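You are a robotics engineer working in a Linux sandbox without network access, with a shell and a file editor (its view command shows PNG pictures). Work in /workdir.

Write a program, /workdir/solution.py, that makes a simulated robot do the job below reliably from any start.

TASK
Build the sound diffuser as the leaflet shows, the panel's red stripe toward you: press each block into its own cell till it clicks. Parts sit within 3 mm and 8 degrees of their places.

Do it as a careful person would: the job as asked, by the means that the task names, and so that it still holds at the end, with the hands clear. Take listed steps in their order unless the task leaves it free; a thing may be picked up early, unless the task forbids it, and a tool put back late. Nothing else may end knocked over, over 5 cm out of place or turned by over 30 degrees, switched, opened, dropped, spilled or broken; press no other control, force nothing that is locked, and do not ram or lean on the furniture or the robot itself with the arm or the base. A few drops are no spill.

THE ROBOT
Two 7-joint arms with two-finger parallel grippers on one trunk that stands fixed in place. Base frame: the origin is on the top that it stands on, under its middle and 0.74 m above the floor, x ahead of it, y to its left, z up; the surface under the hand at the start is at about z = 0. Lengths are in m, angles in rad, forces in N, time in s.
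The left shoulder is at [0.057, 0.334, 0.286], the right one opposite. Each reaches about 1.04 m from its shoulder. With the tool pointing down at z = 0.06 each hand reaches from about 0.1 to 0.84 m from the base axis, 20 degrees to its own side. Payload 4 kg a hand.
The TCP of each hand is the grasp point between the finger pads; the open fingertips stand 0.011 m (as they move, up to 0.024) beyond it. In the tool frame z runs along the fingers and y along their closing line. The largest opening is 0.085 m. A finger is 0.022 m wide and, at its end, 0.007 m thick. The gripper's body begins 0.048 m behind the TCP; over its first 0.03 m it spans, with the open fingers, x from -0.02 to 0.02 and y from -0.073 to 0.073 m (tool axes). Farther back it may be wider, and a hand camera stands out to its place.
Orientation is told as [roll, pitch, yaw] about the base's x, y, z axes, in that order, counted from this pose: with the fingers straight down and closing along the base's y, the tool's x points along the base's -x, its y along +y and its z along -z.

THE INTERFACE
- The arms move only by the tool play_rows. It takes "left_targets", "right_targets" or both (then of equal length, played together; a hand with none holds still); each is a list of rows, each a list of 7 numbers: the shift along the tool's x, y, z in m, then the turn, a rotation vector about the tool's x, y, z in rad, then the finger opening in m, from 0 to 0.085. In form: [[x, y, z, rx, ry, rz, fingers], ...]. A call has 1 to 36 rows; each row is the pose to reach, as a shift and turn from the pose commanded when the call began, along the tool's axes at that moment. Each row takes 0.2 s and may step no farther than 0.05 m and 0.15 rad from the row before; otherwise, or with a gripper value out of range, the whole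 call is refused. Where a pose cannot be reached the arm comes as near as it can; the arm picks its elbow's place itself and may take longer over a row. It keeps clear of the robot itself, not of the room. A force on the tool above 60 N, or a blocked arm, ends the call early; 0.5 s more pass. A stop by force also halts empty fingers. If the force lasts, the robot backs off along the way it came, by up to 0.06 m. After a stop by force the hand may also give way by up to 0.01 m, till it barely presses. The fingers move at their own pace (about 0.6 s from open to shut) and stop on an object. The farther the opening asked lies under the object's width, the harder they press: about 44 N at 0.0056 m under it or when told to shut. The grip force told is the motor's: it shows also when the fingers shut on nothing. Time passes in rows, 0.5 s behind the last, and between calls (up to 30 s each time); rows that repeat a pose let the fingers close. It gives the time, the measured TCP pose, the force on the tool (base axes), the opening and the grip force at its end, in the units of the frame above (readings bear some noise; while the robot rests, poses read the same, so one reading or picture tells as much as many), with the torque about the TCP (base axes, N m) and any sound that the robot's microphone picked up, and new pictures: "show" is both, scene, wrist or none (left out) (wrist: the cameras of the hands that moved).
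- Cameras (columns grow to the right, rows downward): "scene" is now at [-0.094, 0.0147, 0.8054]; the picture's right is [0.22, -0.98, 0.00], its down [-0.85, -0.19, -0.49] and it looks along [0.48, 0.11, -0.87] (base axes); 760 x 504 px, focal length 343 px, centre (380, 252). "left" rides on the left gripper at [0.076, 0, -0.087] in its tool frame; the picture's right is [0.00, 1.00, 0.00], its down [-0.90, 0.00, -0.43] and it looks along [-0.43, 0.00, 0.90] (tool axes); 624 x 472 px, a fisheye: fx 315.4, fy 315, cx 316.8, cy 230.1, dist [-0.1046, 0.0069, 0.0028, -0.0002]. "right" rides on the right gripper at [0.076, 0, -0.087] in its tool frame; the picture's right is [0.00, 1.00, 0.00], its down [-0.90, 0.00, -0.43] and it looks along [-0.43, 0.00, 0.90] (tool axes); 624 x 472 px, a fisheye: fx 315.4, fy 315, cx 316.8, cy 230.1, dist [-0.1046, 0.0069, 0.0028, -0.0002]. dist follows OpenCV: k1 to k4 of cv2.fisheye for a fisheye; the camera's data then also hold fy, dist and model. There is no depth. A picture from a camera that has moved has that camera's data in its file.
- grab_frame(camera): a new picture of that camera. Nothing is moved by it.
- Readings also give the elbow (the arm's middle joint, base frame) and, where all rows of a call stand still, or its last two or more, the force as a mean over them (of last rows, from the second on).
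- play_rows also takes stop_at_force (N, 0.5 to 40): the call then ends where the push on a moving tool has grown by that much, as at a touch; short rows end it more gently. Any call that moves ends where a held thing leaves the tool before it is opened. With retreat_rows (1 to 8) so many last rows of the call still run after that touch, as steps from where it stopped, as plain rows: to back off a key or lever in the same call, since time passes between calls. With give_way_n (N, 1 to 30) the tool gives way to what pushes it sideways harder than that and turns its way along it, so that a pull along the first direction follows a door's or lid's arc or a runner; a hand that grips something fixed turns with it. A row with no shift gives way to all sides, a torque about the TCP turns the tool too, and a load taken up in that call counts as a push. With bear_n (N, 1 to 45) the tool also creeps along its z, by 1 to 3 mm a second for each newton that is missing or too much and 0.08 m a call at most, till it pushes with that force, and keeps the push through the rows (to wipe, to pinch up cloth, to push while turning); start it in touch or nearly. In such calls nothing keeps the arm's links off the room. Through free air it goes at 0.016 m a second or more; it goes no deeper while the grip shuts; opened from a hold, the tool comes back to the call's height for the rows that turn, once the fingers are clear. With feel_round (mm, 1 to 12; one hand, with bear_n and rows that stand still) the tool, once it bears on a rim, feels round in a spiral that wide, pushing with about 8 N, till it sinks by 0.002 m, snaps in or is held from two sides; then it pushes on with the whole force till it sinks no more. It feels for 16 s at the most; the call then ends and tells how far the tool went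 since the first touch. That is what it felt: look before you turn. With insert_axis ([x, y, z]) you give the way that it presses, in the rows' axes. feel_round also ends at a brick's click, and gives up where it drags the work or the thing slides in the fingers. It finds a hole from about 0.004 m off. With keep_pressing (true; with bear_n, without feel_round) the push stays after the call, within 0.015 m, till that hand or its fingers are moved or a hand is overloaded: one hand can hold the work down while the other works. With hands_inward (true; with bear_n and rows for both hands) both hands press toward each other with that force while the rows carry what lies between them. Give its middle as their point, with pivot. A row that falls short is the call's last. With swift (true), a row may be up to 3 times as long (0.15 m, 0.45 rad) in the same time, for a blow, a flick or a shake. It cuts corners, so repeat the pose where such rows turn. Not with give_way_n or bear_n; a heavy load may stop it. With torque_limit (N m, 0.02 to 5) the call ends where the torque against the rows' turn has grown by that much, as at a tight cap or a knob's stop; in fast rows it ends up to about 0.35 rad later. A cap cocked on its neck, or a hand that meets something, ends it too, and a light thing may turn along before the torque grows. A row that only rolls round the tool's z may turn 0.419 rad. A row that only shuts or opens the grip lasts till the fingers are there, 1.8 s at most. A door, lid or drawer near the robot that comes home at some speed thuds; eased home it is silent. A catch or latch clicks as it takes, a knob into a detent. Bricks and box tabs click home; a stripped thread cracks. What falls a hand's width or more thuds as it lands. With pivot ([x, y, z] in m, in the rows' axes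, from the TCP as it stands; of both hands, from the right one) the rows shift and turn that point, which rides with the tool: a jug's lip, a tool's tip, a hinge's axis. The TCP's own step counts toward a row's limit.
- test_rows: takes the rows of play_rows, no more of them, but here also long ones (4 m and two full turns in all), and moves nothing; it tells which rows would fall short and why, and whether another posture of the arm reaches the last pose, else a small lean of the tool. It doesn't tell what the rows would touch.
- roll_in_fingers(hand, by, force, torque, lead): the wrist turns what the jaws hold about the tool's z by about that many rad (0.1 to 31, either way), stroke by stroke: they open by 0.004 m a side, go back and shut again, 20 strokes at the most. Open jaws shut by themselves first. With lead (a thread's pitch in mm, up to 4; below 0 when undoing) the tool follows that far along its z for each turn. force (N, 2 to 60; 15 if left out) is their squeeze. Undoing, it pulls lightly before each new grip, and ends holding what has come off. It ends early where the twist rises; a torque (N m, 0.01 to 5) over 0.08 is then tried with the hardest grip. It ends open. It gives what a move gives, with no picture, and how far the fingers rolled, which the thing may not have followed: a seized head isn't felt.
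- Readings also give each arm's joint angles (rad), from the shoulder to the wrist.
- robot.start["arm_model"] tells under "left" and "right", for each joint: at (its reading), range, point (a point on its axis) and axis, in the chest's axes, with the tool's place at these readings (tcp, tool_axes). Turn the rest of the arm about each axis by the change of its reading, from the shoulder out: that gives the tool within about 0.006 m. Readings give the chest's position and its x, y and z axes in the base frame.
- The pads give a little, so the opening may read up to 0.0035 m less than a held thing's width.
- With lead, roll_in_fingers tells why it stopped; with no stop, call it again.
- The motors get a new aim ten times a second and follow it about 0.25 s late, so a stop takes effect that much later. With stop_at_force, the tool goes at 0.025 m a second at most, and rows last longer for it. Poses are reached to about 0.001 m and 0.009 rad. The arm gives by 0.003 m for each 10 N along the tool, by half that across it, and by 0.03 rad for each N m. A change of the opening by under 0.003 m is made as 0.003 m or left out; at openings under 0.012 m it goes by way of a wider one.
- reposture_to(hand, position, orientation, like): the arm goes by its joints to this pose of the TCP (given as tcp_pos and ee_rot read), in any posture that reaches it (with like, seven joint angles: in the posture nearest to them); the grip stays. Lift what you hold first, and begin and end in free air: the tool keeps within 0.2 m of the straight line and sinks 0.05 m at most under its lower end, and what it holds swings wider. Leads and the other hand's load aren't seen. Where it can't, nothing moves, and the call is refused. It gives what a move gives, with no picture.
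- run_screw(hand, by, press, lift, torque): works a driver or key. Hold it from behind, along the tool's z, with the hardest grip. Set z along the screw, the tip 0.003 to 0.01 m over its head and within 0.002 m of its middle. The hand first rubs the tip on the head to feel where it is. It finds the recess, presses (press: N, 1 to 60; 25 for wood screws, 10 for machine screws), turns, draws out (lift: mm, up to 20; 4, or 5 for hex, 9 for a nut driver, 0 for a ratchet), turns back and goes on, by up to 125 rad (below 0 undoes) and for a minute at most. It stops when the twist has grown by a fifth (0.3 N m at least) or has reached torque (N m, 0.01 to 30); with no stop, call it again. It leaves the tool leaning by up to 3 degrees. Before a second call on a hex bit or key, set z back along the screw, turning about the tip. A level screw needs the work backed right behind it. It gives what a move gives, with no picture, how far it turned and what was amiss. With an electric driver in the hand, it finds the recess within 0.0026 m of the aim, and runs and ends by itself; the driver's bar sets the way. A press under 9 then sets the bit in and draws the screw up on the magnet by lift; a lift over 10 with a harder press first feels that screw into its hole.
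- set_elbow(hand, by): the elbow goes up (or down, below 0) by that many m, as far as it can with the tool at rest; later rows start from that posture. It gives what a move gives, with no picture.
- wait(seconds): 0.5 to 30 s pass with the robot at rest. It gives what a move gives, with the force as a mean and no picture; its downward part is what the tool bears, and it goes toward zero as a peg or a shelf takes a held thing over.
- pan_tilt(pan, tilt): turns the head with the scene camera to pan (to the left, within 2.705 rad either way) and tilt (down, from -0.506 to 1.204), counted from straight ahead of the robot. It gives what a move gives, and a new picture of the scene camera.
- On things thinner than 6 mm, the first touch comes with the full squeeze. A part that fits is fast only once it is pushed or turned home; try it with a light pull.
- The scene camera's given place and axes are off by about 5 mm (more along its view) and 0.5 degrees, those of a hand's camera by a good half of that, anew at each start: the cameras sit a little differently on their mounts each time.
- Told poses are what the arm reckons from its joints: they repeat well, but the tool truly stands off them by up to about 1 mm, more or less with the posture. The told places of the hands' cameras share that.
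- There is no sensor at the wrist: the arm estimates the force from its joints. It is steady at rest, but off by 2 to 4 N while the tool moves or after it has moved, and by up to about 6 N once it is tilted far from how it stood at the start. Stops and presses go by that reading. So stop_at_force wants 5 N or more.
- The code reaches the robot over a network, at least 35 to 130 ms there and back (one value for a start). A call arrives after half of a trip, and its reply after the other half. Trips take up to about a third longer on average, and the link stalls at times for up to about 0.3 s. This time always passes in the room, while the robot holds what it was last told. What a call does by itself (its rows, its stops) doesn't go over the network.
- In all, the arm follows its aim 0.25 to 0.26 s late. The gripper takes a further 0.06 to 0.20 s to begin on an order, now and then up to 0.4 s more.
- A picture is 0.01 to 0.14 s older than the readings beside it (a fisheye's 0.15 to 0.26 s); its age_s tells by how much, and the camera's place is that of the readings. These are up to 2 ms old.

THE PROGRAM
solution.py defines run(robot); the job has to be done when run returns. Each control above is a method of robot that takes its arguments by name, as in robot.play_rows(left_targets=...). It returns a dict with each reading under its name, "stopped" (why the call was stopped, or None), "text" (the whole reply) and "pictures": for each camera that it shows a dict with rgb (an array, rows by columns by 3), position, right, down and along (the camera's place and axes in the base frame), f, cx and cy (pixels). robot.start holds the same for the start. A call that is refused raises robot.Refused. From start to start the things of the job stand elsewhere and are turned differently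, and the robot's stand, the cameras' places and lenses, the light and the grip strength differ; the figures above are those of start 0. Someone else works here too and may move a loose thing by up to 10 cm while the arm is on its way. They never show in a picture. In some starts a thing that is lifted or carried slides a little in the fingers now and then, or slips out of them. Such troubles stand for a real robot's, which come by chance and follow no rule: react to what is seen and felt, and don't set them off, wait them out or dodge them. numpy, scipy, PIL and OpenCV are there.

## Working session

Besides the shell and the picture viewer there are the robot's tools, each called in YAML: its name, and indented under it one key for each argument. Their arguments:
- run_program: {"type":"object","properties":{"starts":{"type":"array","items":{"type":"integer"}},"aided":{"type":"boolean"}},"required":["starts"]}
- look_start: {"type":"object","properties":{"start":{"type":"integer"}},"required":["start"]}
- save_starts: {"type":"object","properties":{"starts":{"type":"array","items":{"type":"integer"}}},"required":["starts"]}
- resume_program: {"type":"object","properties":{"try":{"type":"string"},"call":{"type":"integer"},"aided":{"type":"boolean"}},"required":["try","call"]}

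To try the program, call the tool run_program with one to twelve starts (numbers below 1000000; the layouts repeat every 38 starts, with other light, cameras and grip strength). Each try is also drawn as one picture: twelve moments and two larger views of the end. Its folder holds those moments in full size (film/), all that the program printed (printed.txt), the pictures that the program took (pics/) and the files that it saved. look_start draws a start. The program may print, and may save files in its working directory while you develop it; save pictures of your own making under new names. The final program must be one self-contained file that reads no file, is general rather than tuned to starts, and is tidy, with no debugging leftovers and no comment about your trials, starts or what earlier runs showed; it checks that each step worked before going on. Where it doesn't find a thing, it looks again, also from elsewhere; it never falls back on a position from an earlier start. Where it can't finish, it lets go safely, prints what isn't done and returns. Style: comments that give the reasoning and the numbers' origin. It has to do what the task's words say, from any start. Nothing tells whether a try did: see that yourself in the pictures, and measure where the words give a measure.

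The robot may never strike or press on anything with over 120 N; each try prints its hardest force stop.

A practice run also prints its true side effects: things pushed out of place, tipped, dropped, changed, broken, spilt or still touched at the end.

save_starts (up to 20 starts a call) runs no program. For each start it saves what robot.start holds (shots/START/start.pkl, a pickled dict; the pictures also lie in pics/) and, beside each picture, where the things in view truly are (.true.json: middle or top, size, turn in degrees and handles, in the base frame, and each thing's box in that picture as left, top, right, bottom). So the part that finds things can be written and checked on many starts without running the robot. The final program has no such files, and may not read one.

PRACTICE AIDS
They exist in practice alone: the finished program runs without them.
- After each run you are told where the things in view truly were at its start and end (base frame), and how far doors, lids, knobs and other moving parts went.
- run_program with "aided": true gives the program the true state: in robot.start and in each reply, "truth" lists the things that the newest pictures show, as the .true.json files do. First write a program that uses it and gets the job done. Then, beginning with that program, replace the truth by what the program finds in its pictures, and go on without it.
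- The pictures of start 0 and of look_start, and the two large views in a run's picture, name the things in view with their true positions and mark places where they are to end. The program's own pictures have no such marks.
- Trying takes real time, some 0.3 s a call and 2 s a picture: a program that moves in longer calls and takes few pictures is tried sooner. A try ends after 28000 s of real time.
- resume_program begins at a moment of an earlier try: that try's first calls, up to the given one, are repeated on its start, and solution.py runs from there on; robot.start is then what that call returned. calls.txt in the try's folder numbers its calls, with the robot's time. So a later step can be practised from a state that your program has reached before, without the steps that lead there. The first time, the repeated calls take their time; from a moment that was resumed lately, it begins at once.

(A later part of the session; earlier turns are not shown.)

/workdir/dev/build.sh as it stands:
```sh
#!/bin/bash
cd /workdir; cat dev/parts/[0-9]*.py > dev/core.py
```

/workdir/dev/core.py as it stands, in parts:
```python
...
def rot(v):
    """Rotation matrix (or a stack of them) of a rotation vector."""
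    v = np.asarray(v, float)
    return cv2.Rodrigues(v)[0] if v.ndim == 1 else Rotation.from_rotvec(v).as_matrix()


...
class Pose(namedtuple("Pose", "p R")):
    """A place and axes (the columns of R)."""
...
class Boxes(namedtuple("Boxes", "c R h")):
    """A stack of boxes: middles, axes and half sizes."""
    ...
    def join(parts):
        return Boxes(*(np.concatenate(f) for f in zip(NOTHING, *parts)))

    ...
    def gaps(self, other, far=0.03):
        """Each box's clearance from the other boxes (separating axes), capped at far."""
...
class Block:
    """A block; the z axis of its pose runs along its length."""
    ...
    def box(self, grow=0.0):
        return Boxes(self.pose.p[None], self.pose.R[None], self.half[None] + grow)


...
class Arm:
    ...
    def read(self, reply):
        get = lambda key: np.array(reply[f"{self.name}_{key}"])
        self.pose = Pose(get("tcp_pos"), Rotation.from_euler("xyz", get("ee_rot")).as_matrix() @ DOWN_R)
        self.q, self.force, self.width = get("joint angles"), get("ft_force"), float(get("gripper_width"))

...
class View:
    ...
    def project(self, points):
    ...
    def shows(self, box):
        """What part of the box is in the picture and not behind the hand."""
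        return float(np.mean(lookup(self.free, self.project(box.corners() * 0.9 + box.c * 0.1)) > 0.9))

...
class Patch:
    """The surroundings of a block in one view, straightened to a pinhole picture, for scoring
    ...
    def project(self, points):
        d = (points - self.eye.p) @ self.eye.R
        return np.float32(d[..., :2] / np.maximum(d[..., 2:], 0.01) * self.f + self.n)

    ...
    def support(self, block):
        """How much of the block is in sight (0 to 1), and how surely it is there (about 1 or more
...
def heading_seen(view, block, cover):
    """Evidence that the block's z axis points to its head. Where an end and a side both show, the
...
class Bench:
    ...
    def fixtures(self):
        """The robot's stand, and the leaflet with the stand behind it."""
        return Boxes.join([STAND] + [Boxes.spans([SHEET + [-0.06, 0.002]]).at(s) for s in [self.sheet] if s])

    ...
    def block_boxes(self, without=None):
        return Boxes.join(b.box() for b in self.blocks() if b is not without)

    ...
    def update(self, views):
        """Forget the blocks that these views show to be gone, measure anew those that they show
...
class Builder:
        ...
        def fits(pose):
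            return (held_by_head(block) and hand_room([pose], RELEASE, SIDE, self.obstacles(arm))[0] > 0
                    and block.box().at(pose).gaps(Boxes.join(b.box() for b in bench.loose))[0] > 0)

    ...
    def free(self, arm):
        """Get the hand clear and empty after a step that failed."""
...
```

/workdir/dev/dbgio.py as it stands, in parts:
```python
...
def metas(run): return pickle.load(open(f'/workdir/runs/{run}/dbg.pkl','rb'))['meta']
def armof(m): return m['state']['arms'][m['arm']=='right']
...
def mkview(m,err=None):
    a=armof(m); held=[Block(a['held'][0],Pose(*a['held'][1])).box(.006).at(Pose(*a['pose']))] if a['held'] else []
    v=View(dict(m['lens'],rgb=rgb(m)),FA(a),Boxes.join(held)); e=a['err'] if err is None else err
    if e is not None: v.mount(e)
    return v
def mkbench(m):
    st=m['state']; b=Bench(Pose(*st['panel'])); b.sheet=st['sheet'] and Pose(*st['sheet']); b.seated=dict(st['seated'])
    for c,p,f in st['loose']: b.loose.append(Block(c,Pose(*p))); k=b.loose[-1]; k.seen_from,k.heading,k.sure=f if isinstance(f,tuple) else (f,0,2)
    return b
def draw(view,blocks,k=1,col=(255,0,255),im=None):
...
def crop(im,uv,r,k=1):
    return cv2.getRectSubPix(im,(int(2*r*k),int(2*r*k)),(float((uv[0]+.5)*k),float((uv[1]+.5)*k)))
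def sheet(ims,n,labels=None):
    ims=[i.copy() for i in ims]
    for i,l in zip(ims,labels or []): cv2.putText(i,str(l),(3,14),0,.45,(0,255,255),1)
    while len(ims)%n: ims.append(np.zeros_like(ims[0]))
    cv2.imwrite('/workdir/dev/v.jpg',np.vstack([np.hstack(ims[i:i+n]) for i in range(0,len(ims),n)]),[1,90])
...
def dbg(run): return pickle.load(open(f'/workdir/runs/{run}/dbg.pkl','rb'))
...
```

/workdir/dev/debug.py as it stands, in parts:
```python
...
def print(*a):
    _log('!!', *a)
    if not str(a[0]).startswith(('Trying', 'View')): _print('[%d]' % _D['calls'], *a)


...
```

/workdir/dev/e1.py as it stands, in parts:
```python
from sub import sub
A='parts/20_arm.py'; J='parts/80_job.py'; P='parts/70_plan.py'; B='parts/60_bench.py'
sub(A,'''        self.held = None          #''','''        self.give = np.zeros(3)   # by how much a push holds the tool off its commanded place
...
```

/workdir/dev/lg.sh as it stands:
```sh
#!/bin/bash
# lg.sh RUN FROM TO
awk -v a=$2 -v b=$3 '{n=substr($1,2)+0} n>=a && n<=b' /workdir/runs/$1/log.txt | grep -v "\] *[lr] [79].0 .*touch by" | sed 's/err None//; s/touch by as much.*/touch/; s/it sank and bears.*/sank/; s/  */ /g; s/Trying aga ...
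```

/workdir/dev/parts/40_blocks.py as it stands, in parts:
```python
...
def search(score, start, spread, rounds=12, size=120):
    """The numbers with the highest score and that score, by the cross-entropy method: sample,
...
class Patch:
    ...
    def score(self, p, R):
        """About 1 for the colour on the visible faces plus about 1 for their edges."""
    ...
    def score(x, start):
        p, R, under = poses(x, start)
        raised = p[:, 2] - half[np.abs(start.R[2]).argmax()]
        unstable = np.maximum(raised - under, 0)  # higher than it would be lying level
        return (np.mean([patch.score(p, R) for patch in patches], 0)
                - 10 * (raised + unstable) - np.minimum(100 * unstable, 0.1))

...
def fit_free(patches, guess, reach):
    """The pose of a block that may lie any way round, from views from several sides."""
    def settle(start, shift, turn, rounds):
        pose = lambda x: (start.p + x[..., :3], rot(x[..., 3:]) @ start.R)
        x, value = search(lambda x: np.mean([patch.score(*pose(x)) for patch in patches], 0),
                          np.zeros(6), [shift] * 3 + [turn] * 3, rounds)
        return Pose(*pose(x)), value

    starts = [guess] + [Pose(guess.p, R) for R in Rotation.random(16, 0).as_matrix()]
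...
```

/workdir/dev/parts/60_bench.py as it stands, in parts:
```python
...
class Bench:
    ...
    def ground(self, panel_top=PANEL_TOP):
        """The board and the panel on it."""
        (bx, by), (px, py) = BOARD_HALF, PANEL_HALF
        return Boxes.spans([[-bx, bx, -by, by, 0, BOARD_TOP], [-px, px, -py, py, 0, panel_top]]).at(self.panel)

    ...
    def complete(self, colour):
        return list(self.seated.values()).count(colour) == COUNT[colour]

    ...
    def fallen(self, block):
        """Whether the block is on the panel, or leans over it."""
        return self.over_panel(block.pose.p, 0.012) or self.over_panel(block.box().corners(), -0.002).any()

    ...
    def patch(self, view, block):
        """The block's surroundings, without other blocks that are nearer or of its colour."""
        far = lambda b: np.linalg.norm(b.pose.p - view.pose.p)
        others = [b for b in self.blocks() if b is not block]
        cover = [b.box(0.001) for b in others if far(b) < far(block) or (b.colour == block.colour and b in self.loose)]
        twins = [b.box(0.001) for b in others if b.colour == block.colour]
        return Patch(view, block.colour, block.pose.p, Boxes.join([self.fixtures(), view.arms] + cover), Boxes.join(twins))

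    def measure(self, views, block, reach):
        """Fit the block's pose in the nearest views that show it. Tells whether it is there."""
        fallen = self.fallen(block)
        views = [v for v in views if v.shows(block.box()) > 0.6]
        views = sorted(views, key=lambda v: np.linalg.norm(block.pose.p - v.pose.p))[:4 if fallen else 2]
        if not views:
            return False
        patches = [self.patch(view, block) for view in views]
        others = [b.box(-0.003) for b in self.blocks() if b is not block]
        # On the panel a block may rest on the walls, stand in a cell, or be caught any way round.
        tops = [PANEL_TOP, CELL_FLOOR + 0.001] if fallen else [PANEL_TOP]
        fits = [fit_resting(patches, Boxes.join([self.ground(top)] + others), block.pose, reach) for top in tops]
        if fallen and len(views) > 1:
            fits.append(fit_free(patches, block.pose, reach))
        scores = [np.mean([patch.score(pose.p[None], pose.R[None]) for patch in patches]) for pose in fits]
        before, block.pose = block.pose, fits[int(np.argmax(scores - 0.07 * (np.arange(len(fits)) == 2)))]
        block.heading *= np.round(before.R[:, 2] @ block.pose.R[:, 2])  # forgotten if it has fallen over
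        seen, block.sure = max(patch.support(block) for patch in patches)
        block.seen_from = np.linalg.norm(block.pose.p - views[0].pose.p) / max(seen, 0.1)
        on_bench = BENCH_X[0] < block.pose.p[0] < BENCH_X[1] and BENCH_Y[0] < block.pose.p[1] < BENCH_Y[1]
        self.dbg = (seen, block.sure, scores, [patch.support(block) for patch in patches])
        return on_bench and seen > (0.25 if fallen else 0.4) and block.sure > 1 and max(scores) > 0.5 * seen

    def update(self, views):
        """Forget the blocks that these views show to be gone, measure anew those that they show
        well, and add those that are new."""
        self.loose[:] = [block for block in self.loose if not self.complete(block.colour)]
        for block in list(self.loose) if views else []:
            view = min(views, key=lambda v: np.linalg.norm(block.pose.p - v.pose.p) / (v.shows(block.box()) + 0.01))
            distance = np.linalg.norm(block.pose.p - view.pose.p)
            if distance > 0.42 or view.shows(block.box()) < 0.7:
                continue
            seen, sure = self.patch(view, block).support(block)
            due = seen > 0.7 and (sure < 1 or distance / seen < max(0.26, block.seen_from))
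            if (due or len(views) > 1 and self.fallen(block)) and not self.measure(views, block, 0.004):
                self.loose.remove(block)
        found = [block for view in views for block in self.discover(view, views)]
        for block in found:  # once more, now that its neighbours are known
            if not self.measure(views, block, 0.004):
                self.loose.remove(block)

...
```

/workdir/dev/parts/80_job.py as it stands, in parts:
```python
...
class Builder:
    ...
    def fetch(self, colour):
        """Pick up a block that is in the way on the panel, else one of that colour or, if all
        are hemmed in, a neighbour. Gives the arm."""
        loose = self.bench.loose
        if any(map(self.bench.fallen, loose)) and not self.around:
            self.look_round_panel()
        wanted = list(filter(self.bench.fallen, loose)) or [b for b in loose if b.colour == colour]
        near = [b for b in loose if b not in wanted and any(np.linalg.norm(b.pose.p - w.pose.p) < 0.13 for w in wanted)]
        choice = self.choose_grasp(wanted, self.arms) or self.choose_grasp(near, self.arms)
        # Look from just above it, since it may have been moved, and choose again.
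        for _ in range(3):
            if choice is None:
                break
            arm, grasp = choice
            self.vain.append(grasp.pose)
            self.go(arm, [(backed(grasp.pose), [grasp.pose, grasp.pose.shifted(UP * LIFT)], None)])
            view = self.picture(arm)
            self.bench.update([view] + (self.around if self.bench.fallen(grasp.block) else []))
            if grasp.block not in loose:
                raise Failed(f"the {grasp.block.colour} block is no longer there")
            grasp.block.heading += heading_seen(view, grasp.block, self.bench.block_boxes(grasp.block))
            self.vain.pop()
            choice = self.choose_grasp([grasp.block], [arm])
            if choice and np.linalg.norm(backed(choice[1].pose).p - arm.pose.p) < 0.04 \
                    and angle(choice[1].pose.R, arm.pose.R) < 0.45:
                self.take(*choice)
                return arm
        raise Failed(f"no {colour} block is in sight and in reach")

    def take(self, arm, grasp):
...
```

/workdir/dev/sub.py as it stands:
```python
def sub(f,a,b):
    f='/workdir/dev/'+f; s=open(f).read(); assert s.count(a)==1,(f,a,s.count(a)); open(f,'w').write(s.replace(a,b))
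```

```bash
cd /workdir; pkill -f t_fake; dev/lg.sh 014_start58 120 170 150; echo ...; dev/lg.sh 014_start58 245 352 150
```

```text
121 load shift [-2.1 0.1 -0.9] turn 2.2 err [-1.4 -0.5 1.7] w 38.0 head 0.0 tilt 90
123 load shift [ 2. -0.6 0.8] turn 1.3 err [ 0.7 0.5 -0.1] w 38.0 head 0.0 tilt 180
127 set down [520.5 181.1 15.2] up
127 fetch white [5, 4, 4, 4]
131 take left white [518.8 180.3 15. ] err [-1.2 -0.7 0. ] h0 cost 0.0 sure 2.0 head 0.0 lean 0
135 l [519.6 179.5 108.4] F [ 0.3 1.7 -0.7] w 29.3 g 0 the held thing left the tool; the commanded pose is now the 
135 take failed w 29.3 off [ 0.8 -0.8 69.6] opening 60
135 !! the block slipped out of the fingers
138 fetch white [5, 4, 4, 4]
140 take left white [519.4 185.6 15. ] err [-0.6 -0.4 0. ] h0 cost 1.2 sure 1.7 head 0.0 lean 0
146 load shift [ 0.3 0.5 -1.4] turn 4.2 err [-0.4 -0.6 1.7] w 38.0 head -0.1 tilt 179
149 l feel [419.5 -74.8 67.7] F [-1.2 0.4 2. ] w 38.0 g 28 sank
150 l 19.0 [419.8 -74.4 65.1] F [-0.8 2.1 2.4] w 38.0 g 27 touch
150 lowered True click False off seat [-0.6 -0.7 0.2] block at [419.9 -72.2 42. ]
155 l 32.0 [419.3 -74.3 82.2] F [0. 0.8 2.8] w 0.0 g 29 touch
155 !! the block did not click, so it is upside down
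158 park left [ 0.4 0.9 -1. 1.2 0.7 1.4 0.2]
163 !! View left out: no way for the left arm
165 round 3 [('white', array([419.8, -73.8, 41.3]), array([-0.2, -0.8, -0.7]), 2, 'tilt 180')] [7, 3, 4, 4]
165 fetch white [7, 3, 4, 4]
168 take left white [419.6 -73.8 41.1] err [-0.4 -0.8 -0.9] h3 cost 16.9 sure 3.2 head -7.1 lean 1
...
245 TEST DROP yellow [352.1 88.4 138.9]
247 !! test drop
250 fetch yellow [5, 4, 4, 4]
252 take left yellow [224.2 95.6 36.5] err [ 0.2 -1.4 -0.5] h0 cost 0.0 sure 2.0 head 0.1 lean 0
258 load shift [-0.5 -0.7 -0.6] turn 0.1 err [ 0.6 -0.2 1.3] w 38.0 head 1.5 tilt 0
261 l 19.0 [334.8 52.5 84.6] F [1.1 0.9 3.3] w 38.0 g 28 snap touch
261 lowered True click True off seat [ 0.4 -0.6 1.2] block at [335.3 52.4 54.5]
264 fetch yellow [5, 4, 4, 4]
266 take left yellow [175.4 120.6 28.1] err [-0.6 0.6 0.1] h1 cost 6.5 sure 1.4 head 0.4 lean 28
271 load shift [-1. 0.6 -1. ] turn 1.6 err [-0.8 0.9 1.7] w 38.0 head 0.4 tilt 90
273 load shift [-13.7 0.3 8.3] turn 6.0 err [-1.4 0.5 -0.5] w 38.0 head 0.4 tilt 174
277 set down [400.9 199.5 26.8] up
277 fetch yellow [5, 4, 4, 4]
281 take left yellow [400.8 198.8 27.5] h0 cost 0.0 sure 1.9 head 0.5 lean 0
287 load shift [-1.3 -0.1 1.5] turn 3.0 err [ 0.5 1.4 -1.2] w 38.0 head 0.5 tilt 180
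290 l 19.0 [419. 8.5 83.9] F [1.7 1.1 1.7] w 38.0 g 27 touch
290 lowered True click False off seat [ 0.4 0.7 -1. ] block at [418.6 10.8 54.5]
295 l 32.0 [419.1 8.8 106.8] F [0.3 0.4 2.9] w 0.0 g 25 touch
295 !! the block did not click, so it is upside down
300 !! View left out: no way for the left arm
300 !! View left out: no way for the left arm
303 round 2 [('yellow', array([419.7, 11.8, 54.9]), array([ 0.7, 0.8, -0.1]), 6, 'tilt 180')] [5, 4, 4, 4]
303 fetch yellow [5, 4, 4, 4]
308 take left yellow [418.8 9.8 54. ] err [-0.2 -1.2 -1. ] h0 cost 0.0 sure 1.9 head 0.0 lean 1
315 load shift [-0.1 0.2 -1.1] turn 0.7 err [-0. -1.2 1. ] w 38.0 head 0.0 tilt 179
318 lowered True click False off seat [ 1.1 -2.3 -10.6] block at [502.7 -73.2 54.5]
323 l 32.0 [502.2 -73.4 106.4] F [-0.3 1. 3. ] w 0.0 g 25 touch
323 !! the block did not click, so it is upside down
326 park left [ 0.4 0.9 -0.9 1. 0.7 1.5 -2.7]
331 !! View left out: no way for the left arm
331 !! View left out: no way for the left arm
334 round 2 [('yellow', array([503.6, -74.4, 55.5]), array([-0.4, -1.4, 0.5]), 0, 'tilt 180')] [5, 4, 4, 4]
334 fetch yellow [5, 4, 4, 4]
337 take left yellow [503.6 -74.4 55.5] err [-0.4 -1.4 0.5] h2 cost 11.9 sure 1.6 head -6.0 lean 30
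341 l [503.4 -64.2 151.7] F [0.2 2.1 0. ] w 29.6 g 0 the held thing left the tool; the commanded pose is now the 
341 take failed w 29.6 off [-0.3 -0.2 70. ] opening 60
341 !! the block slipped out of the fingers
344 park left [-0.2 0.8 -1.1 1.5 0.3 0.9 -2.4]
348 !! View left out: no way for the left arm
348 !! View left out: no way for the left arm
351 round 2 [('yellow', array([470.5, -73.9, 54.3]), array([ 0.5, -0.9, 0.3]), 70, 'tilt 69')] [5, 4, 4, 4]
```

```bash
cd /workdir; dev/lg.sh 014_start60 213 320 150; echo ...55; dev/lg.sh 014_start55 240 266 150;  echo ...55; dev/lg.sh 014_start55 705 722 150; echo ..57;  dev/lg.sh 014_start57 485 503 150
```

```text
213 round 3 [('yellow', array([422. , 12.9, 57.5]), array([1. , 0.9, 1.5]), 2, 'tilt 0')] [5, 4, 4, 4]
213 fetch yellow [5, 4, 4, 4]
216 take left yellow [421.8 12.5 57.7] err [0.8 0.5 1.7] h0 cost 0.0 sure 1.9 head -0.0 lean 2
223 load shift [-1.6 1.9 1.4] turn 0.5 err [ 2.3 -0.8 0.4] w 38.0 head 0.1 tilt 1
226 l 19.0 [504.6 -71.5 86. ] F [-0.7 0. 1.5] w 38.0 g 43 snap touch
226 lowered True click True off seat [ 1.4 -1.6 0.2] block at [505.1 -71.7 54.5]
229 fetch yellow [5, 4, 4, 4]
236 !! no yellow block is in sight and in reach
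239 fetch yellow [5, 4, 4, 4]
241 take left yellow [783.8 113.9 25.6] err [1.8 0.9 0.6] h2 cost 10.4 sure 2.0 head -0.0 lean 19
246 load shift [ 0.7 -0.3 -2.4] turn 0.5 err [-0. 0.4 2.7] w 54.8 head 0.0 tilt 90
248 load shift [-0.4 -0.6 0.2] turn 0.4 err [-0.4 -0.7 2.3] w 54.8 head 0.0 tilt 90
252 set down [560.5 239.9 21.4] lying
252 fetch yellow [5, 4, 4, 4]
256 take left yellow [563. 238.9 19. ] err [ 3. -1.1 0. ] h1 cost 6.9 sure 2.0 head 0.0 lean 45
261 load shift [ 0.8 1.3 -3.1] turn 0.4 err [1. 1.6 1.8] w 38.0 head 0.0 tilt 90
263 load shift [ 0.9 -0.1 1.1] turn 0.2 err [ 0.6 -0.5 -1.1] w 38.0 head 0.0 tilt 0
267 set down [499.6 200.5 27.4] up
267 park left [ 1.5 0.7 0.7 2.1 0.7 0.5 -2.2]
270 reposture_to l [320.5 500.1 319.5] F [-0.9 -1. 0.5] w 85.3 g 0 None
270 fetch yellow [5, 4, 4, 4]
272 take left yellow [498.8 203.2 27.5] err [-0.2 2.2 -0.5] h0 cost 0.0 sure 1.9 head 0.0 lean 0
278 load shift [-0.6 -0.3 -0.2] turn 1.7 err [0.6 2.3 0. ] w 38.0 head 0.9 tilt 0
281 l 19.0 [420.5 11.9 83.1] F [-2.1 1.1 2.3] w 38.0 g 38 snap touch
281 lowered True click True off seat [0.1 0.6 0.4] block at [420.6 13.4 54.5]
284 fetch yellow [5, 4, 4, 4]
290 !! no yellow block is in sight and in reach
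293 fetch yellow [5, 4, 4, 4]
299 !! no yellow block is in sight and in reach
302 park left [ 0.8 0.9 -1.1 1.4 0.7 1.9 -0.1]
304 fetch yellow [5, 4, 4, 4]
306 take right yellow [252.3 88.8 28. ] err [1.3 1.8 0. ] h2 cost 10.0 sure 1.9 head -0.6 lean 0
311 load shift [-0.3 -0.5 -1. ] turn 0.3 err [ 1.4 -0.5 2.8] w 55.1 head -0.6 tilt 90
313 load shift [0.1 0.5 0.5] turn 0.2 err [1.5 1.1 2.5] w 55.1 head -0.6 tilt 89
317 set down [200.2 60.4 30.3] lying
317 fetch yellow [5, 4, 4, 4]
319 take right yellow [199.3 61.8 28. ] err [0.3 1.8 0. ] h1 cost 6.6 sure 2.0 head 0.2 lean 30
...55
241 load shift [-0.5 -0.5 0.3] turn 1.5 err [-0.5 -0.9 -0.6] w 38.1 head 2.5 tilt 1
244 r 19.0 [503.5 -72. 83.8] F [ 0.4 -2.5 1.4] w 38.1 g 30 snap touch
244 lowered True click True off seat [ 0.5 -2.1 0.1] block at [502.6 -70.9 54.5]
247 fetch yellow [5, 4, 4, 4]
249 take right yellow [244.1 151.5 24.4] err [-0.9 -1.5 0.4] h1 cost 6.5 sure 1.9 head -0.0 lean 33
254 load shift [ 1.4 -1. 0.6] turn 3.4 err [-0.3 -0.2 0.9] w 38.1 head -0.0 tilt 79
255 !! no way for the right arm
257 load shift [-0.3 -0.1 -0.5] turn 0.3 err [-0.1 0.2 1.5] w 38.1 head -0.0 tilt 79
261 set down [244.2 153.7 25.7] lying
262 park right [ 1.9 0.7 1.3 2.4 1.4 -1. -1.1]
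264 reposture_to r [ 320. -499.3 320.2] F [ 0.8 -0.5 -0.8] w 85.1 g 0 None
264 fetch yellow [5, 4, 4, 4]
266 take left yellow [244. 153. 24.8] err [-0. -1. 0.8] h1 cost 6.4 sure 1.9 head 0.1 lean 33
...55
705 take right brown [750.4 -77.8 28.8] err [ 331.4 -131.8 -51.2] h1 cost 6.3 sure 1.2 head -0.0 lean 29
710 load shift [-0.3 1.8 2.1] turn 0.3 err [ 330.1 -130.6 17.6] w 38.1 head 0.2 
712 load shift [-0. -2.5 -1.9] turn 0.8 err [ 238. -152.6 52.6] w 38.1 head -0.3 
716 set down [ 660.1 -100.5 60.2] up
716 park right [ 0.2 0.8 0.2 2.4 0.5 -1.2 -0.1]
717 !! REFUSED reposture_to it found no way there; nothing moved
717 !! it found no way there; nothing moved
718 park right [-0.9 0.2 0.6 2.2 2.2 -1.6 -0.6]
720 reposture_to r [ 320.3 -499.9 319.8] F [ 0.8 -0.6 0. ] w 85.1 g 0 None
720 fetch brown [5, 4, 4, 4]
722 take right brown [661.8 -98.6 61.5] err [ 242.8 -152.6 -18.5] h0 cost 0.0 sure 1.9 head -0.3 lean 0
..57
488 load shift [ 0.1 0.5 -1.1] turn 0.2 err [ 1. -1.9 1.5] w 38.1 head -0.0 tilt 90
491 load shift [ 1. 0.3 -0.6] turn 0.6 err [0.8 1.1 0.9] w 38.1 head -0.0 tilt 0
495 set down [420. 260.8 41.2] up
495 park left [-0.5 1. 0. 1.5 -0.6 1.6 -0.4]
497 !! REFUSED reposture_to it found no way there; nothing moved
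497 !! it found no way there; nothing moved
498 park left [-0.5 0. 0.1 1.8 0. 1.3 -0.2]
501 reposture_to l [319.9 499.6 320.5] F [ 0.2 0.3 -2.1] w 85.1 g 0 None
501 fetch teal [5, 4, 4, 4]
503 take left teal [417.9 258.3 40. ] err [-0.1 -0.7 0. ] h0 cost 0.0 sure 2.0 head 0.0 lean 0
```

```bash
cd /workdir/dev; cat > t_osc.py <<'E'
from dbgio import *
import sys
run=sys.argv[1]; lo,hi=map(int,sys.argv[2:4]); col=sys.argv[4]
ims=[];L=[]
for m in metas(run):
    if lo<=m['call']<=hi:
        b=mkbench(m); v=mkview(m); a=armof(m); P=Pose(*a['pose'])
        k=min((k for k in b.loose if k.colour==col),key=lambda k:np.linalg.norm(k.pose.p-(P.p+P.R[:,2]*.1))); p0=k.pose; h0=k.heading
        b.update([v]); hs=heading_seen(v,k,b.block_boxes(k))
        T=min((t for t in m['truth'] if col in t['name']),key=lambda t:np.linalg.norm(t['centre']-k.pose.p))
        print(m['call'],m['arm'],'tcp',P.p*1e3,'z',P.R[:,2].round(2).tolist(),'blk',k.pose.p*1e3,'err',(k.pose.p-T['centre'])*1e3,'axis',k.pose.R[:,2].round(2).tolist(),'head %.1f %+.1f'%(k.heading,hs),'sure %.1f'%k.sure,k in b.loose)
        ims.append(cv2.resize(draw(v,[k]),None,fx=.6,fy=.6)); L.append(m['call'])
sheet(ims,3,L)
E
python t_osc.py 014_start60 229 299 yellow 2>&1 | grep -E "^(23[0-6]|28[4-9]|29)"
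```

```text
232 left tcp [240.1  20.4 132.5] z [0.08, 0.49, -0.87] blk [252.   90.9  28. ] err [1.  3.9 0. ] axis [0.15, 0.99, -0.0] head 0.0 +0.0 sure 1.4 True
234 left tcp [280.1  86.5 140.8] z [-0.26, 0.04, -0.97] blk [251.   88.4  28. ] err [0.  1.4 0. ] axis [0.15, 0.99, 0.0] head 0.0 +0.0 sure 1.9 True
236 left tcp [240.9  20.  132.8] z [0.07, 0.5, -0.87] blk [251.8  90.5  28. ] err [0.8 3.5 0. ] axis [0.15, 0.99, 0.0] head 0.0 +0.0 sure 1.4 True
286 left tcp [279.5  86.2 142.6] z [-0.26, 0.04, -0.97] blk [251.   87.2  28. ] err [0.  0.2 0. ] axis [0.16, 0.99, -0.0] head 0.0 +0.0 sure 1.9 True
288 left tcp [240.2  18.6 132.5] z [0.08, 0.49, -0.87] blk [251.8  90.2  28. ] err [0.8 3.2 0. ] axis [0.15, 0.99, 0.0] head 0.0 -0.6 sure 1.4 True
290 left tcp [279.7  86.1 141.7] z [-0.25, 0.04, -0.97] blk [250.8  87.2  28. ] err [-0.2  0.2  0. ] axis [0.15, 0.99, -0.0] head -0.6 +0.0 sure 1.9 True
293 left tcp [305.1  82.7 238.4] z [-0.25, 0.04, -0.97] blk [250.8  87.2  28. ] err [-0.2  0.2  0. ] axis [0.15, 0.99, -0.0] head -0.6 +0.0 sure 1.9 True
295 left tcp [239.8  18.8 131.9] z [0.07, 0.5, -0.86] blk [251.8  91.1  28. ] err [0.8 4.1 0. ] axis [0.14, 0.99, -0.0] head -0.6 +0.0 sure 1.4 True
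297 left tcp [279.8  86.3 141.7] z [-0.25, 0.04, -0.97] blk [250.9  88.3  28. ] err [-0.1  1.3  0. ] axis [0.15, 0.99, 0.0] head -0.6 +0.0 sure 2.0 True
299 left tcp [240.3  20.1 133. ] z [0.07, 0.5, -0.87] blk [252.   90.2  28. ] err [1.  3.2 0. ] axis [0.15, 0.99, -0.0] head -0.6 +0.0 sure 1.4 True
```

```bash
cd /workdir/dev; python - <<'E'
from sub import sub
sub('parts/60_bench.py','''        well, and add those that are new."""
        self.loose[:] = [block for block in self.loose if not self.complete(block.colour)]
        for block in list(self.loose) if views else []:
            view = min(views, key=lambda v: np.linalg.norm(block.pose.p - v.pose.p) / (v.shows(block.box()) + 0.01))
            distance = np.linalg.norm(block.pose.p - view.pose.p)
            if distance > 0.42 or view.shows(block.box()) < 0.7:
                continue
            seen, sure = self.patch(view, block).support(block)
            due = seen > 0.7 and (sure < 1 or distance / seen < max(0.26, block.seen_from))
            if (due or len(views) > 1 and self.fallen(block)) and not self.measure(views, block, 0.004):
                self.loose.remove(block)
''','''        well, and add those that are new."""
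        self.loose[:] = [block for block in self.loose if not self.complete(block.colour)]
        for block in list(self.loose) if views else []:
            if self.tell_more(views, block) and not self.measure(views, block, 0.004):
                self.loose.remove(block)
''')
sub('parts/60_bench.py','''    def update(self, views):''','''    def tell_more(self, views, block):
        """Whether the views show the block better than it has been seen, or show that it has moved.
        How one lies on the panel cannot be told from a single view."""
        view = min(views, key=lambda v: np.linalg.norm(block.pose.p - v.pose.p) / (v.shows(block.box()) + 0.01))
        distance = np.linalg.norm(block.pose.p - view.pose.p)
        if distance > 0.42 or view.shows(block.box()) < 0.7:
            return False
        if self.fallen(block):
            return len(views) > 1
        seen, sure = self.patch(view, block).support(block)
        return seen > 0.7 and (sure < 1 or distance / seen < max(0.26, block.seen_from))

    def update(self, views):''')
sub('parts/80_job.py','''                self.take(*choice)
                return arm
''','''                self.take(*choice)
                return arm
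            self.vain.append(grasp.pose)
''')
E
./build.sh; cat > t_surv.py <<'E'
from dbgio import *
import sys
run=sys.argv[1]; n=int(sys.argv[2]); col=sys.argv[3]
M=[m for m in metas(run) if m['tag'] in('calib','survey') and m['state']['surveys']==n]; later=[m for m in metas(run) if m['call']>M[-1]['call']][0]['state']
B=mkbench(M[-1]); B.sheet=Pose(*later['sheet']); V=[mkview(m,later['arms'][m['arm']=='right']['err']) for m in M]
B.update(V)
T={tuple(np.round(t['centre'],2)):t for m in M for t in m['truth'] if col in t['name']}
ims=[];L=[]
for t in T.values():
    c=np.array(t['centre']); k=min(B.loose,key=lambda k:np.linalg.norm(k.pose.p-c)); ok=np.linalg.norm(k.pose.p-c)<.01
    print(c*1e3,'found' if ok else 'MISSED', '%.1f'%k.sure if ok else '')
    if not ok:
        b=Block(col,Pose(c.copy(),np.eye(3))); r=B.measure(V,b,.004); print('   measure',r,(b.pose.p-c)*1e3,np.round(B.dbg[:2],2),np.round(B.dbg[2],2),np.round(B.dbg[3],2).tolist())
        for v in sorted([v for v in V if v.shows(b.box())>.6],key=lambda v:np.linalg.norm(c-v.pose.p))[:4]:
            uv=v.project(c); ims.append(crop(draw(v,[],3),uv,40,3)); L.append('%.2f'%np.linalg.norm(c-v.pose.p))
if ims: sheet(ims,4,L)
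E
python t_surv.py 014_start56 0 white; cp v.jpg v2.jpg; python t_surv.py 014_start59 0 white
```

```text
[329. 181.  15.] MISSED 
   measure True [-0.8  0.6  0. ] [1.  2.8] [1.3] [[1.0, 2.63], [1.0, 2.84]]
[253. 108.  24.] MISSED 
   measure True [-1.1 -0.7  0. ] [1.  1.9] [1.4] [[1.0, 1.8799999952316284], [1.0, 2.4600000381469727]]
[249. 223.  15.] found 2.7
[635. 151.  20.] MISSED 
   measure True [-0.8 -1.5  1. ] [1.  3.1] [0.9] [[0.76, -0.02], [1.0, 3.07]]
[851.   0.  15.] found 2.8
[104. 107.  24.] found 2.9
[204. 204.  15.] MISSED 
   measure True [1.7 2.3 2.2] [1.  2.4] [1.] [[1.0, 2.390000104904175], [0.949999988079071, 0.6299999952316284]]
[195. 124.  24.] found 2.7
[613. -30.  24.] found 2.6
[819. 151.  15.] found 2.9
```

View /workdir/dev/v2.jpg

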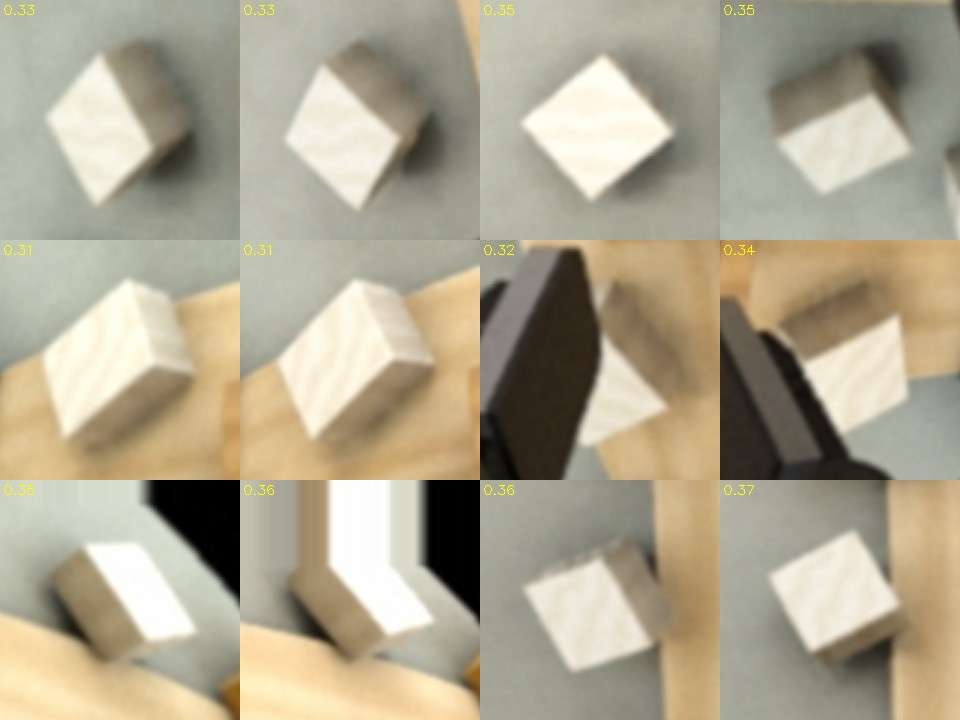

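View /workdir/dev/v.jpg

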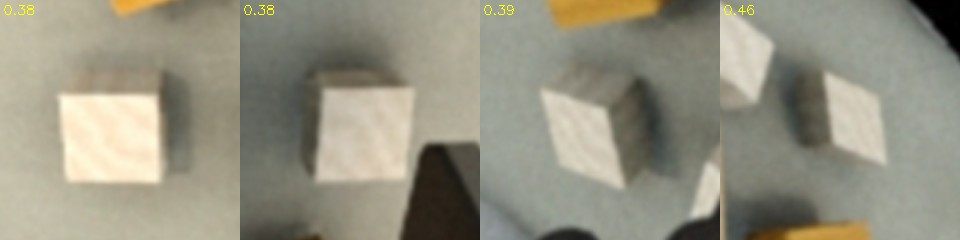

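```bash
cd /workdir/dev; cat > t_surv2.py <<'E'
from dbgio import *
import sys
run=sys.argv[1]; n=int(sys.argv[2]); col=sys.argv[3]
M=[m for m in metas(run) if m['tag'] in('calib','survey') and m['state']['surveys']==n]; later=[m for m in metas(run) if m['call']>M[-1]['call']][0]['state']
B=mkbench(M[-1]); B.sheet=Pose(*later['sheet']); V=[mkview(m,later['arms'][m['arm']=='right']['err']) for m in M]
T=np.array([t['centre'] for m in M for t in m['truth'] if col in t['name']])
class B2(Bench):
    def measure(s,views,block,reach):
        p0=block.pose.p; r=super().measure(views,block,reach)
        if block.colour==col and np.linalg.norm(T-p0,axis=1).min()<.05: print('  meas',reach,p0*1e3,'->',block.pose.p*1e3,r,np.round(s.dbg[:2],2).tolist(),np.round(s.dbg[2],2).tolist(),np.round(s.dbg[3],2).tolist())
        return r
    def discover(s,view,views):
        r=super().discover(view,views); return r
B.__class__=B2; B.update(V)
print([k.colour[0] for k in B.loose])
E
python t_surv2.py 014_start56 0 white | cut -c1-170; echo; python t_surv2.py 014_start59 0 white | cut -c1-170
```

```text
  meas 0.012 [647.9 123.5  30. ] -> [633.9 149.6  20.9] True [1.0, 2.96] [0.92] [[0.76, -0.5], [1.0, 2.96]]
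  meas 0.012 [850.3   1.3  30. ] -> [851.4  -0.5  15. ] True [1.0, 2.7799999713897705] [1.21] [[1.0, 2.78], [1.0, 1.91]]
  meas 0.012 [332.1 184.1  30. ] -> [332.1 184.1  19. ] False [0.0, 0.0] [0.0] [[0.0, 0.0], [0.0, 0.0]]
  meas 0.012 [292.8 154.6  30. ] -> [278.8 149.3  19. ] False [0.16, -1.39] [0.07] [[0.0, 0.0], [0.16, -1.39]]
  meas 0.012 [270.9 110.1  30. ] -> [261.3 160.5  19. ] False [0.0, 0.0] [0.0] [[0.0, 0.0], [0.0, 0.0]]
  meas 0.012 [269.  227.5  30. ] -> [248.1 222.6  15. ] True [1.0, 2.640000104904175] [0.74] [[1.0, 2.64], [0.0, 0.0]]
  meas 0.012 [252.  107.2  30. ] -> [261.9 165.7  19. ] False [0.0, 1.3600000143051147] [0.0] [[0.0, 0.0], [0.0, 1.36]]
  meas 0.012 [328.8 180.5  30. ] -> [328.8 180.5  19. ] False [0.0, 0.0] [0.0] [[0.0, 0.0], [0.0, 0.0]]
  meas 0.012 [340.8 139.2  30. ] -> [329.9 154.4  19. ] False [0.0, 0.0] [0.0] [[0.0, 0.0], [0.0, 0.0]]
  meas 0.012 [345.2 146.4  30. ] -> [347.4 158.   19. ] False [0.0, 0.83] [0.0] [[0.0, 0.0], [0.0, 0.83]]
  meas 0.012 [258.8 108.   30. ] -> [269.3 161.4  19. ] False [0.0, 0.0] [0.0] [[0.0, 0.0], [0.0, 0.0]]
  meas 0.012 [330.4 181.9  30. ] -> [330.4 181.9  19. ] False [0.0, 0.0] [0.0] [[0.0, 0.0], [0.0, 0.0]]
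  meas 0.012 [274.2 138.   30. ] -> [265.8 154.1  19. ] False [0.0, 0.0] [0.0] [[0.0, 0.0], [0.0, 0.0]]
  meas 0.012 [272.  185.5  30. ] -> [254.6 186.9  19. ] False [0.04, 0.4] [0.02] [[0.04, 0.4], [0.0, 1.13]]
  meas 0.012 [655.8 122.6  30. ] -> [654.1 141.2  46.2] False [0.01, -1.24] [0.08] [[0.0, 0.91], [0.01, -1.24]]
  meas 0.012 [655.5 119.1  30. ] -> [654.4 141.8  46.2] False [0.01, 0.75] [0.08] [[0.01, 0.75], [0.0, -0.85]]
  meas 0.012 [227.5 133.5  30. ] -> [244.7 151.9  19. ] False [0.02, 1.26] [0.0] [[0.0, 0.0], [0.02, 1.26]]
  meas 0.012 [251.  114.1  30. ] -> [258. 152.  19.] False [0.0, 1.3600000143051147] [0.0] [[0.0, 0.0], [0.0, 1.36]]
  meas 0.012 [330.8 178.7  30. ] -> [330.8 178.7  19. ] False [0.0, 0.0] [0.0] [[0.0, 0.0], [0.0, 0.0]]
  meas 0.012 [232.  142.5  30. ] -> [248.7 152.4  19. ] False [0.01, 1.21] [0.0] [[0.0, 0.0], [0.01, 1.21]]
  meas 0.012 [370.1 161.9  30. ] -> [386.6 150.3  19. ] False [0.0, 1.3600000143051147] [0.03] [[0.0, 1.3600000143051147], [0.0, 1.3600000143051147]]
  meas 0.012 [669.5 125.1  30. ] -> [664.3 149.4  23.2] False [0.26, -0.33] [0.1] [[0.26, -0.33], [0.13, -0.76]]
  meas 0.004 [633.9 149.6  20.9] -> [637.4 151.2  19.8] False [0.71, 0.18] [0.47] [[0.71, 0.18], [0.32, 0.15]]
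  meas 0.004 [851.4  -0.5  15. ] -> [851.3  -0.6  15. ] True [1.0, 2.8399999141693115] [1.26] [[1.0, 2.8399999141693115], [1.0, 2.0799999237060547]]
  meas 0.004 [248.1 222.6  15. ] -> [248.4 222.8  15. ] True [1.0, 2.690000057220459] [1.42] [[1.0, 2.690000057220459], [1.0, 2.4800000190734863]]
['b', 'b', 'b', 'b', 't', 't', 'y', 'y', 'y', 'y', 't', 't', 'w', 'w']

  meas 0.012 [619.1 -30.2  30. ] -> [615.1 -31.6  24. ] True [1.0, 2.619999885559082] [1.38] [[1.0, 2.619999885559082], [1.0, 3.0299999713897705]]
  meas 0.012 [201.9 126.9  30. ] -> [195.5 126.9  24. ] True [1.0, 2.66] [0.97] [[1.0, 2.66], [0.9, 0.6]]
  meas 0.012 [104.6 122.9  30. ] -> [104.6 106.9  24. ] True [1.0, 3.04] [1.36] [[1.0, 3.04], [1.0, 3.04]]
  meas 0.012 [818.7 150.7  30. ] -> [818.9 150.4  15. ] True [1.0, 2.76] [0.95] [[1.0, 2.76], [1.0, 0.71]]
  meas 0.012 [202.5 205.6  30. ] -> [205.9 202.4  15. ] False [1.0, -0.12999999523162842] [0.82] [[1.0, -0.13], [1.0, 2.12]]
  meas 0.012 [206.1 201.5  30. ] -> [203.3 205.6  15. ] True [1.0, 2.98] [0.81] [[1.0, 2.98], [0.98, 0.17]]
  meas 0.012 [221.7 163.4  30. ] -> [225.7 172.9  19. ] False [0.21, -0.75] [0.14] [[0.21, -0.75], [0.1, -0.46]]
  meas 0.012 [236.3 130.2  30. ] -> [240.2 143.6  22.3] False [0.8600000143051147, 0.8399999737739563] [0.67] [[0.8600000143051147, 0.8399999737739563], [0.86000001430511
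  meas 0.004 [615.1 -31.6  24. ] -> [615.1 -31.6  24. ] True [1.0, 2.5999999046325684] [1.4] [[1.0, 2.6], [1.0, 2.98]]
  meas 0.004 [195.5 126.9  24. ] -> [195.3 127.2  24. ] True [1.0, 2.73] [1.01] [[1.0, 2.73], [0.9, -0.11]]
  meas 0.004 [104.6 106.9  24. ] -> [104.6 106.9  24. ] True [1.0, 2.88] [1.37] [[1.0, 2.88], [1.0, 3.02]]
  meas 0.004 [818.9 150.4  15. ] -> [818.8 150.3  15. ] True [1.0, 2.88] [0.97] [[1.0, 2.88], [1.0, 0.7]]
  meas 0.004 [203.3 205.6  15. ] -> [205.7 205.8  15. ] False [1.0, 0.23999999463558197] [0.85] [[1.0, 0.23999999463558197], [0.9599999785423279, 0.6200000047683716]]
['b', 'b', 't', 't', 't', 't', 'y', 'y', 'w', 'w', 'w', 'y', 'b', 'b', 'y', 'w']
```

```bash
cd /workdir/dev; sed -i "s/if block.colour==col and np.linalg.norm(T-p0,axis=1).min()<.05: print('  meas',/if (r or reach<.01) and block.colour!='white': print('  meas',block.colour,/" t_surv2.py; python t_surv2.py 014_start56 0 white | cut -c1-150 | grep -E "teal|False|0.012.*( 60\.| 90\.|120\.)"
```

```text
  meas teal 0.012 [581.1 -18.2  30. ] -> [581.1 -21.6  28. ] True [1.0, 1.9] [2.48] [[1.0, 1.9], [1.0, 1.89]]
  meas teal 0.012 [149.7 123.   30. ] -> [136.8 127.6  28. ] True [1.0, 1.94] [1.52] [[1.0, 1.94], [0.71, 1.68]]
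  meas teal 0.012 [ 339.4 -188.8   30. ] -> [ 337.4 -191.    21. ] True [1.0, 1.94] [2.32] [[1.0, 1.94], [1.0, 1.96]]
  meas teal 0.012 [796.  77.  30.] -> [802.2  79.8  25.1] True [1.0, 1.96] [1.76] [[1.0, 1.96], [0.96, 1.69]]
  meas teal 0.004 [581.1 -21.6  28. ] -> [580.9 -21.7  28. ] True [1.0, 1.9] [2.5] [[1.0, 1.9], [1.0, 1.89]]
  meas teal 0.004 [136.8 127.6  28. ] -> [136.7 127.6  28. ] True [1.0, 1.94] [1.55] [[1.0, 1.94], [0.71, 1.68]]
  meas teal 0.004 [ 337.4 -191.    21. ] -> [ 337.4 -190.9   21.2] True [1.0, 1.94] [2.44] [[1.0, 1.94], [1.0, 1.96]]
  meas teal 0.004 [802.2  79.8  25.1] -> [802.6  79.2  24.6] True [1.0, 1.95] [1.8] [[1.0, 1.95], [0.96, 1.7]]
```

```bash
cd /workdir/dev; cat > t_surv3.py <<'E'
exec(open('t_surv2.py').read().split('class B2')[0])
class B2(Bench):
    done=0
    def measure(s,views,block,reach):
        p0=block.pose.p; r=super().measure(views,block,reach)
        if r and reach>.01 and s.fallen(block): print('fallen',block.colour,block.pose.p*1e3,s.dbg)
        if block.colour==col and s.dbg[0]==0 and not s.done:
            s.done=1; print([(k.colour,(k.pose.p*1e3).round().tolist()) for k in s.loose])
            for v in sorted([v for v in views if v.shows(block.box())>.6],key=lambda v:np.linalg.norm(block.pose.p-v.pose.p))[:2]:
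                print('view',v.pose.p*1e3,'no cover',Patch(v,col,block.pose.p).free.mean(),'fix',Patch(v,col,block.pose.p,s.fixtures()).free.mean(),[(k.colour,round(float(Patch(v,col,block.pose.p,k.box()).free.mean()),2)) for k in s.loose])
            raise SystemExit
        return r
B.__class__=B2; B.update(V)
E
python t_surv3.py 014_start56 0 white | cut -c1-700
```

```text
fallen white [390.7  50.1 201.5] (np.float32(0.96103895), np.float32(1.3636364), [np.float64(0.2907802692137236), np.float64(0.24736538966471217), np.float64(1.0789151379531012)], [(np.float32(0.25296238), np.float32(1.3636364)), (np.float32(0.66975707), np.float32(1.3636364)), (np.float32(0.44444445), np.float64(0.6688100571654958)), (np.float32(0.96103895), np.float32(1.3636364))])
[('brown', [454.0, 145.0, 26.0]), ('brown', [265.0, -73.0, 28.0]), ('brown', [111.0, -139.0, 28.0]), ('brown', [761.0, -92.0, 28.0]), ('teal', [581.0, -22.0, 28.0]), ('teal', [137.0, 128.0, 28.0]), ('yellow', [152.0, 53.0, 28.0]), ('yellow', [240.0, 4.0, 28.0]), ('yellow', [730.0, 142.0, 26.0]), ('yellow', [530.0, 148.0, 25.0]), ('white', [391.0, 50.0, 202.0]), ('white', [634.0, 150.0, 21.0]), ('teal', [337.0, -191.0, 21.0])]
view [546.1 -40.5 348.3] no cover 0.9494737 fix 0.35878116 [('brown', 0.95), ('brown', 0.95), ('brown', 0.95), ('brown', 0.93), ('teal', 0.95), ('teal', 0.95), ('yellow', 0.95), ('yellow', 0.95), ('yellow', 0.95), ('yellow', 0.95), ('white', 0.95), ('white', 0.95), ('teal', 0.95)]
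view [775.   88.  349.8] no cover 0.9678954 fix 0.34588453 [('brown', 0.97), ('brown', 0.97), ('brown', 0.97), ('brown', 0.85), ('teal', 0.97), ('teal', 0.97), ('yellow', 0.97), ('yellow', 0.97), ('yellow', 0.97), ('yellow', 0.97), ('white', 0.97), ('white', 0.97), ('teal', 0.97)]
```

```bash
cd /workdir/dev; python - <<'E'
from sub import sub
sub('parts/40_blocks.py','''    def settle(start, shift, turn, rounds):
        pose = lambda x: (start.p + x[..., :3], rot(x[..., 3:]) @ start.R)
        x, value = search(lambda x: np.mean([patch.score(*pose(x)) for patch in patches], 0),
                          np.zeros(6), [shift] * 3 + [turn] * 3, rounds)
        return Pose(*pose(x)), value
''','''    def score(p, R):
        strayed = np.maximum(np.linalg.norm(p - guess.p, axis=1) - 0.035, 0)  # the patches end there
        return np.mean([patch.score(p, R) for patch in patches], 0) - 100 * strayed

    def settle(start, shift, turn, rounds):
        pose = lambda x: (start.p + x[..., :3], rot(x[..., 3:]) @ start.R)
        x, value = search(lambda x: score(*pose(x)), np.zeros(6), [shift] * 3 + [turn] * 3, rounds)
        return Pose(*pose(x)), value
''')
sub('parts/60_bench.py','''        if fallen and len(views) > 1:
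            fits.append(fit_free(patches, block.pose, reach))
''','''        if fallen and len(views) > 1:
            caught = Block(block.colour, fit_free(patches, block.pose, reach))
            if caught.box().gaps(Boxes.join([self.ground()] + others))[0] < 0.008:  # it cannot float
                fits.append(caught.pose)
''')
sub('parts/60_bench.py','''        seen, block.sure = max(patch.support(block) for patch in patches)
''','''        seen, block.sure = max((patch.support(block) for patch in patches), key=lambda s: (min(s[0], 0.85), s[1]))
''')
E
./build.sh; python t_surv.py 014_start56 0 white; python t_surv.py 014_start59 0 white;  python t_surv.py 014_start62 0 white
```

```text
[329. 181.  15.] found 2.8
[253. 108.  24.] found 2.5
[249. 223.  15.] found 2.7
[635. 151.  20.] MISSED 
   measure True [-0.8 -1.5  1. ] [1.  3.1] [0.9] [[0.76, -0.02], [1.0, 3.07]]
[851.   0.  15.] found 2.8
[104. 107.  24.] found 3.0
[204. 204.  15.] found 2.4
[195. 124.  24.] found 2.8
[613. -30.  24.] found 3.0
[819. 151.  15.] found 2.9
[181.  50.  24.] found 1.6
[151. 253.  15.] found 2.5
[221. 149.  20.] found 1.5
[653. 138.  22.] found 2.9
[746. 185.  15.] found 2.5
```

```bash
cd /workdir/dev; sed -i "s/if (r or reach<.01) and block.colour!='white': print/if block.colour=='white' and (r or reach<.01 or np.linalg.norm(p0-[.635,.151,.02])<.05): print/" t_surv2.py; python t_surv2.py 014_start56 0 white | sed 's/\(\.[0-9][0-9]\)[0-9]*/\1/g' | cut -c1-150
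```

```text
  meas white 0.01 [329.7 179.6  30. ] -> [328.3 181.4  15. ] True [1.0, 2.31] [1.28] [[1.0, 2.31], [1.0, 2.07]]
  meas white 0.01 [647.9 123.5  30. ] -> [633.9 149.6  20.9] True [1.0, 2.96] [0.92] [[0.76, -0.5], [1.0, 2.96]]
  meas white 0.01 [249.5 114.2  30. ] -> [251.8 107.4  24. ] True [1.0, 2.34] [1.34] [[1.0, 1.84], [1.0, 2.34]]
  meas white 0.01 [850.3   1.3  30. ] -> [851.4  -0.5  15. ] True [1.0, 2.77] [1.21] [[1.0, 2.78], [1.0, 1.91]]
  meas white 0.01 [269.  227.5  30. ] -> [248.4 222.6  15. ] True [1.0, 2.74] [1.33] [[1.0, 2.74], [1.0, 2.46]]
  meas white 0.01 [655.8 122.6  30. ] -> [654.1 141.2  46.2] False [0.01, -1.24] [0.08] [[0.0, 0.91], [0.01, -1.24]]
  meas white 0.01 [655.5 119.1  30. ] -> [654.4 141.8  46.2] False [0.01, 0.75] [0.08] [[0.01, 0.75], [0.0, -0.85]]
  meas white 0.01 [669.5 125.1  30. ] -> [664.3 149.4  23.2] False [0.26, -0.33] [0.1] [[0.26, -0.33], [0.13, -0.76]]
  meas white 0.00 [328.3 181.4  15. ] -> [328.3 181.5  15. ] True [1.0, 2.81] [1.33] [[1.0, 2.59], [1.0, 2.81]]
  meas white 0.00 [633.9 149.6  20.9] -> [637.4 151.2  19.8] False [0.71, 0.18] [0.47] [[0.71, 0.18], [0.32, 0.15]]
  meas white 0.00 [251.8 107.4  24. ] -> [251.9 107.3  24. ] True [1.0, 2.45] [1.35] [[1.0, 1.87], [1.0, 2.45]]
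  meas white 0.00 [851.4  -0.5  15. ] -> [851.3  -0.6  15. ] True [1.0, 2.83] [1.26] [[1.0, 2.83], [1.0, 2.07]]
  meas white 0.00 [248.4 222.6  15. ] -> [248.4 222.7  15. ] True [1.0, 2.73] [1.42] [[1.0, 2.73], [1.0, 2.48]]
['b', 'b', 'b', 'b', 't', 't', 'y', 'y', 'y', 'y', 'w', 't', 'w', 't', 'w', 'w']
```

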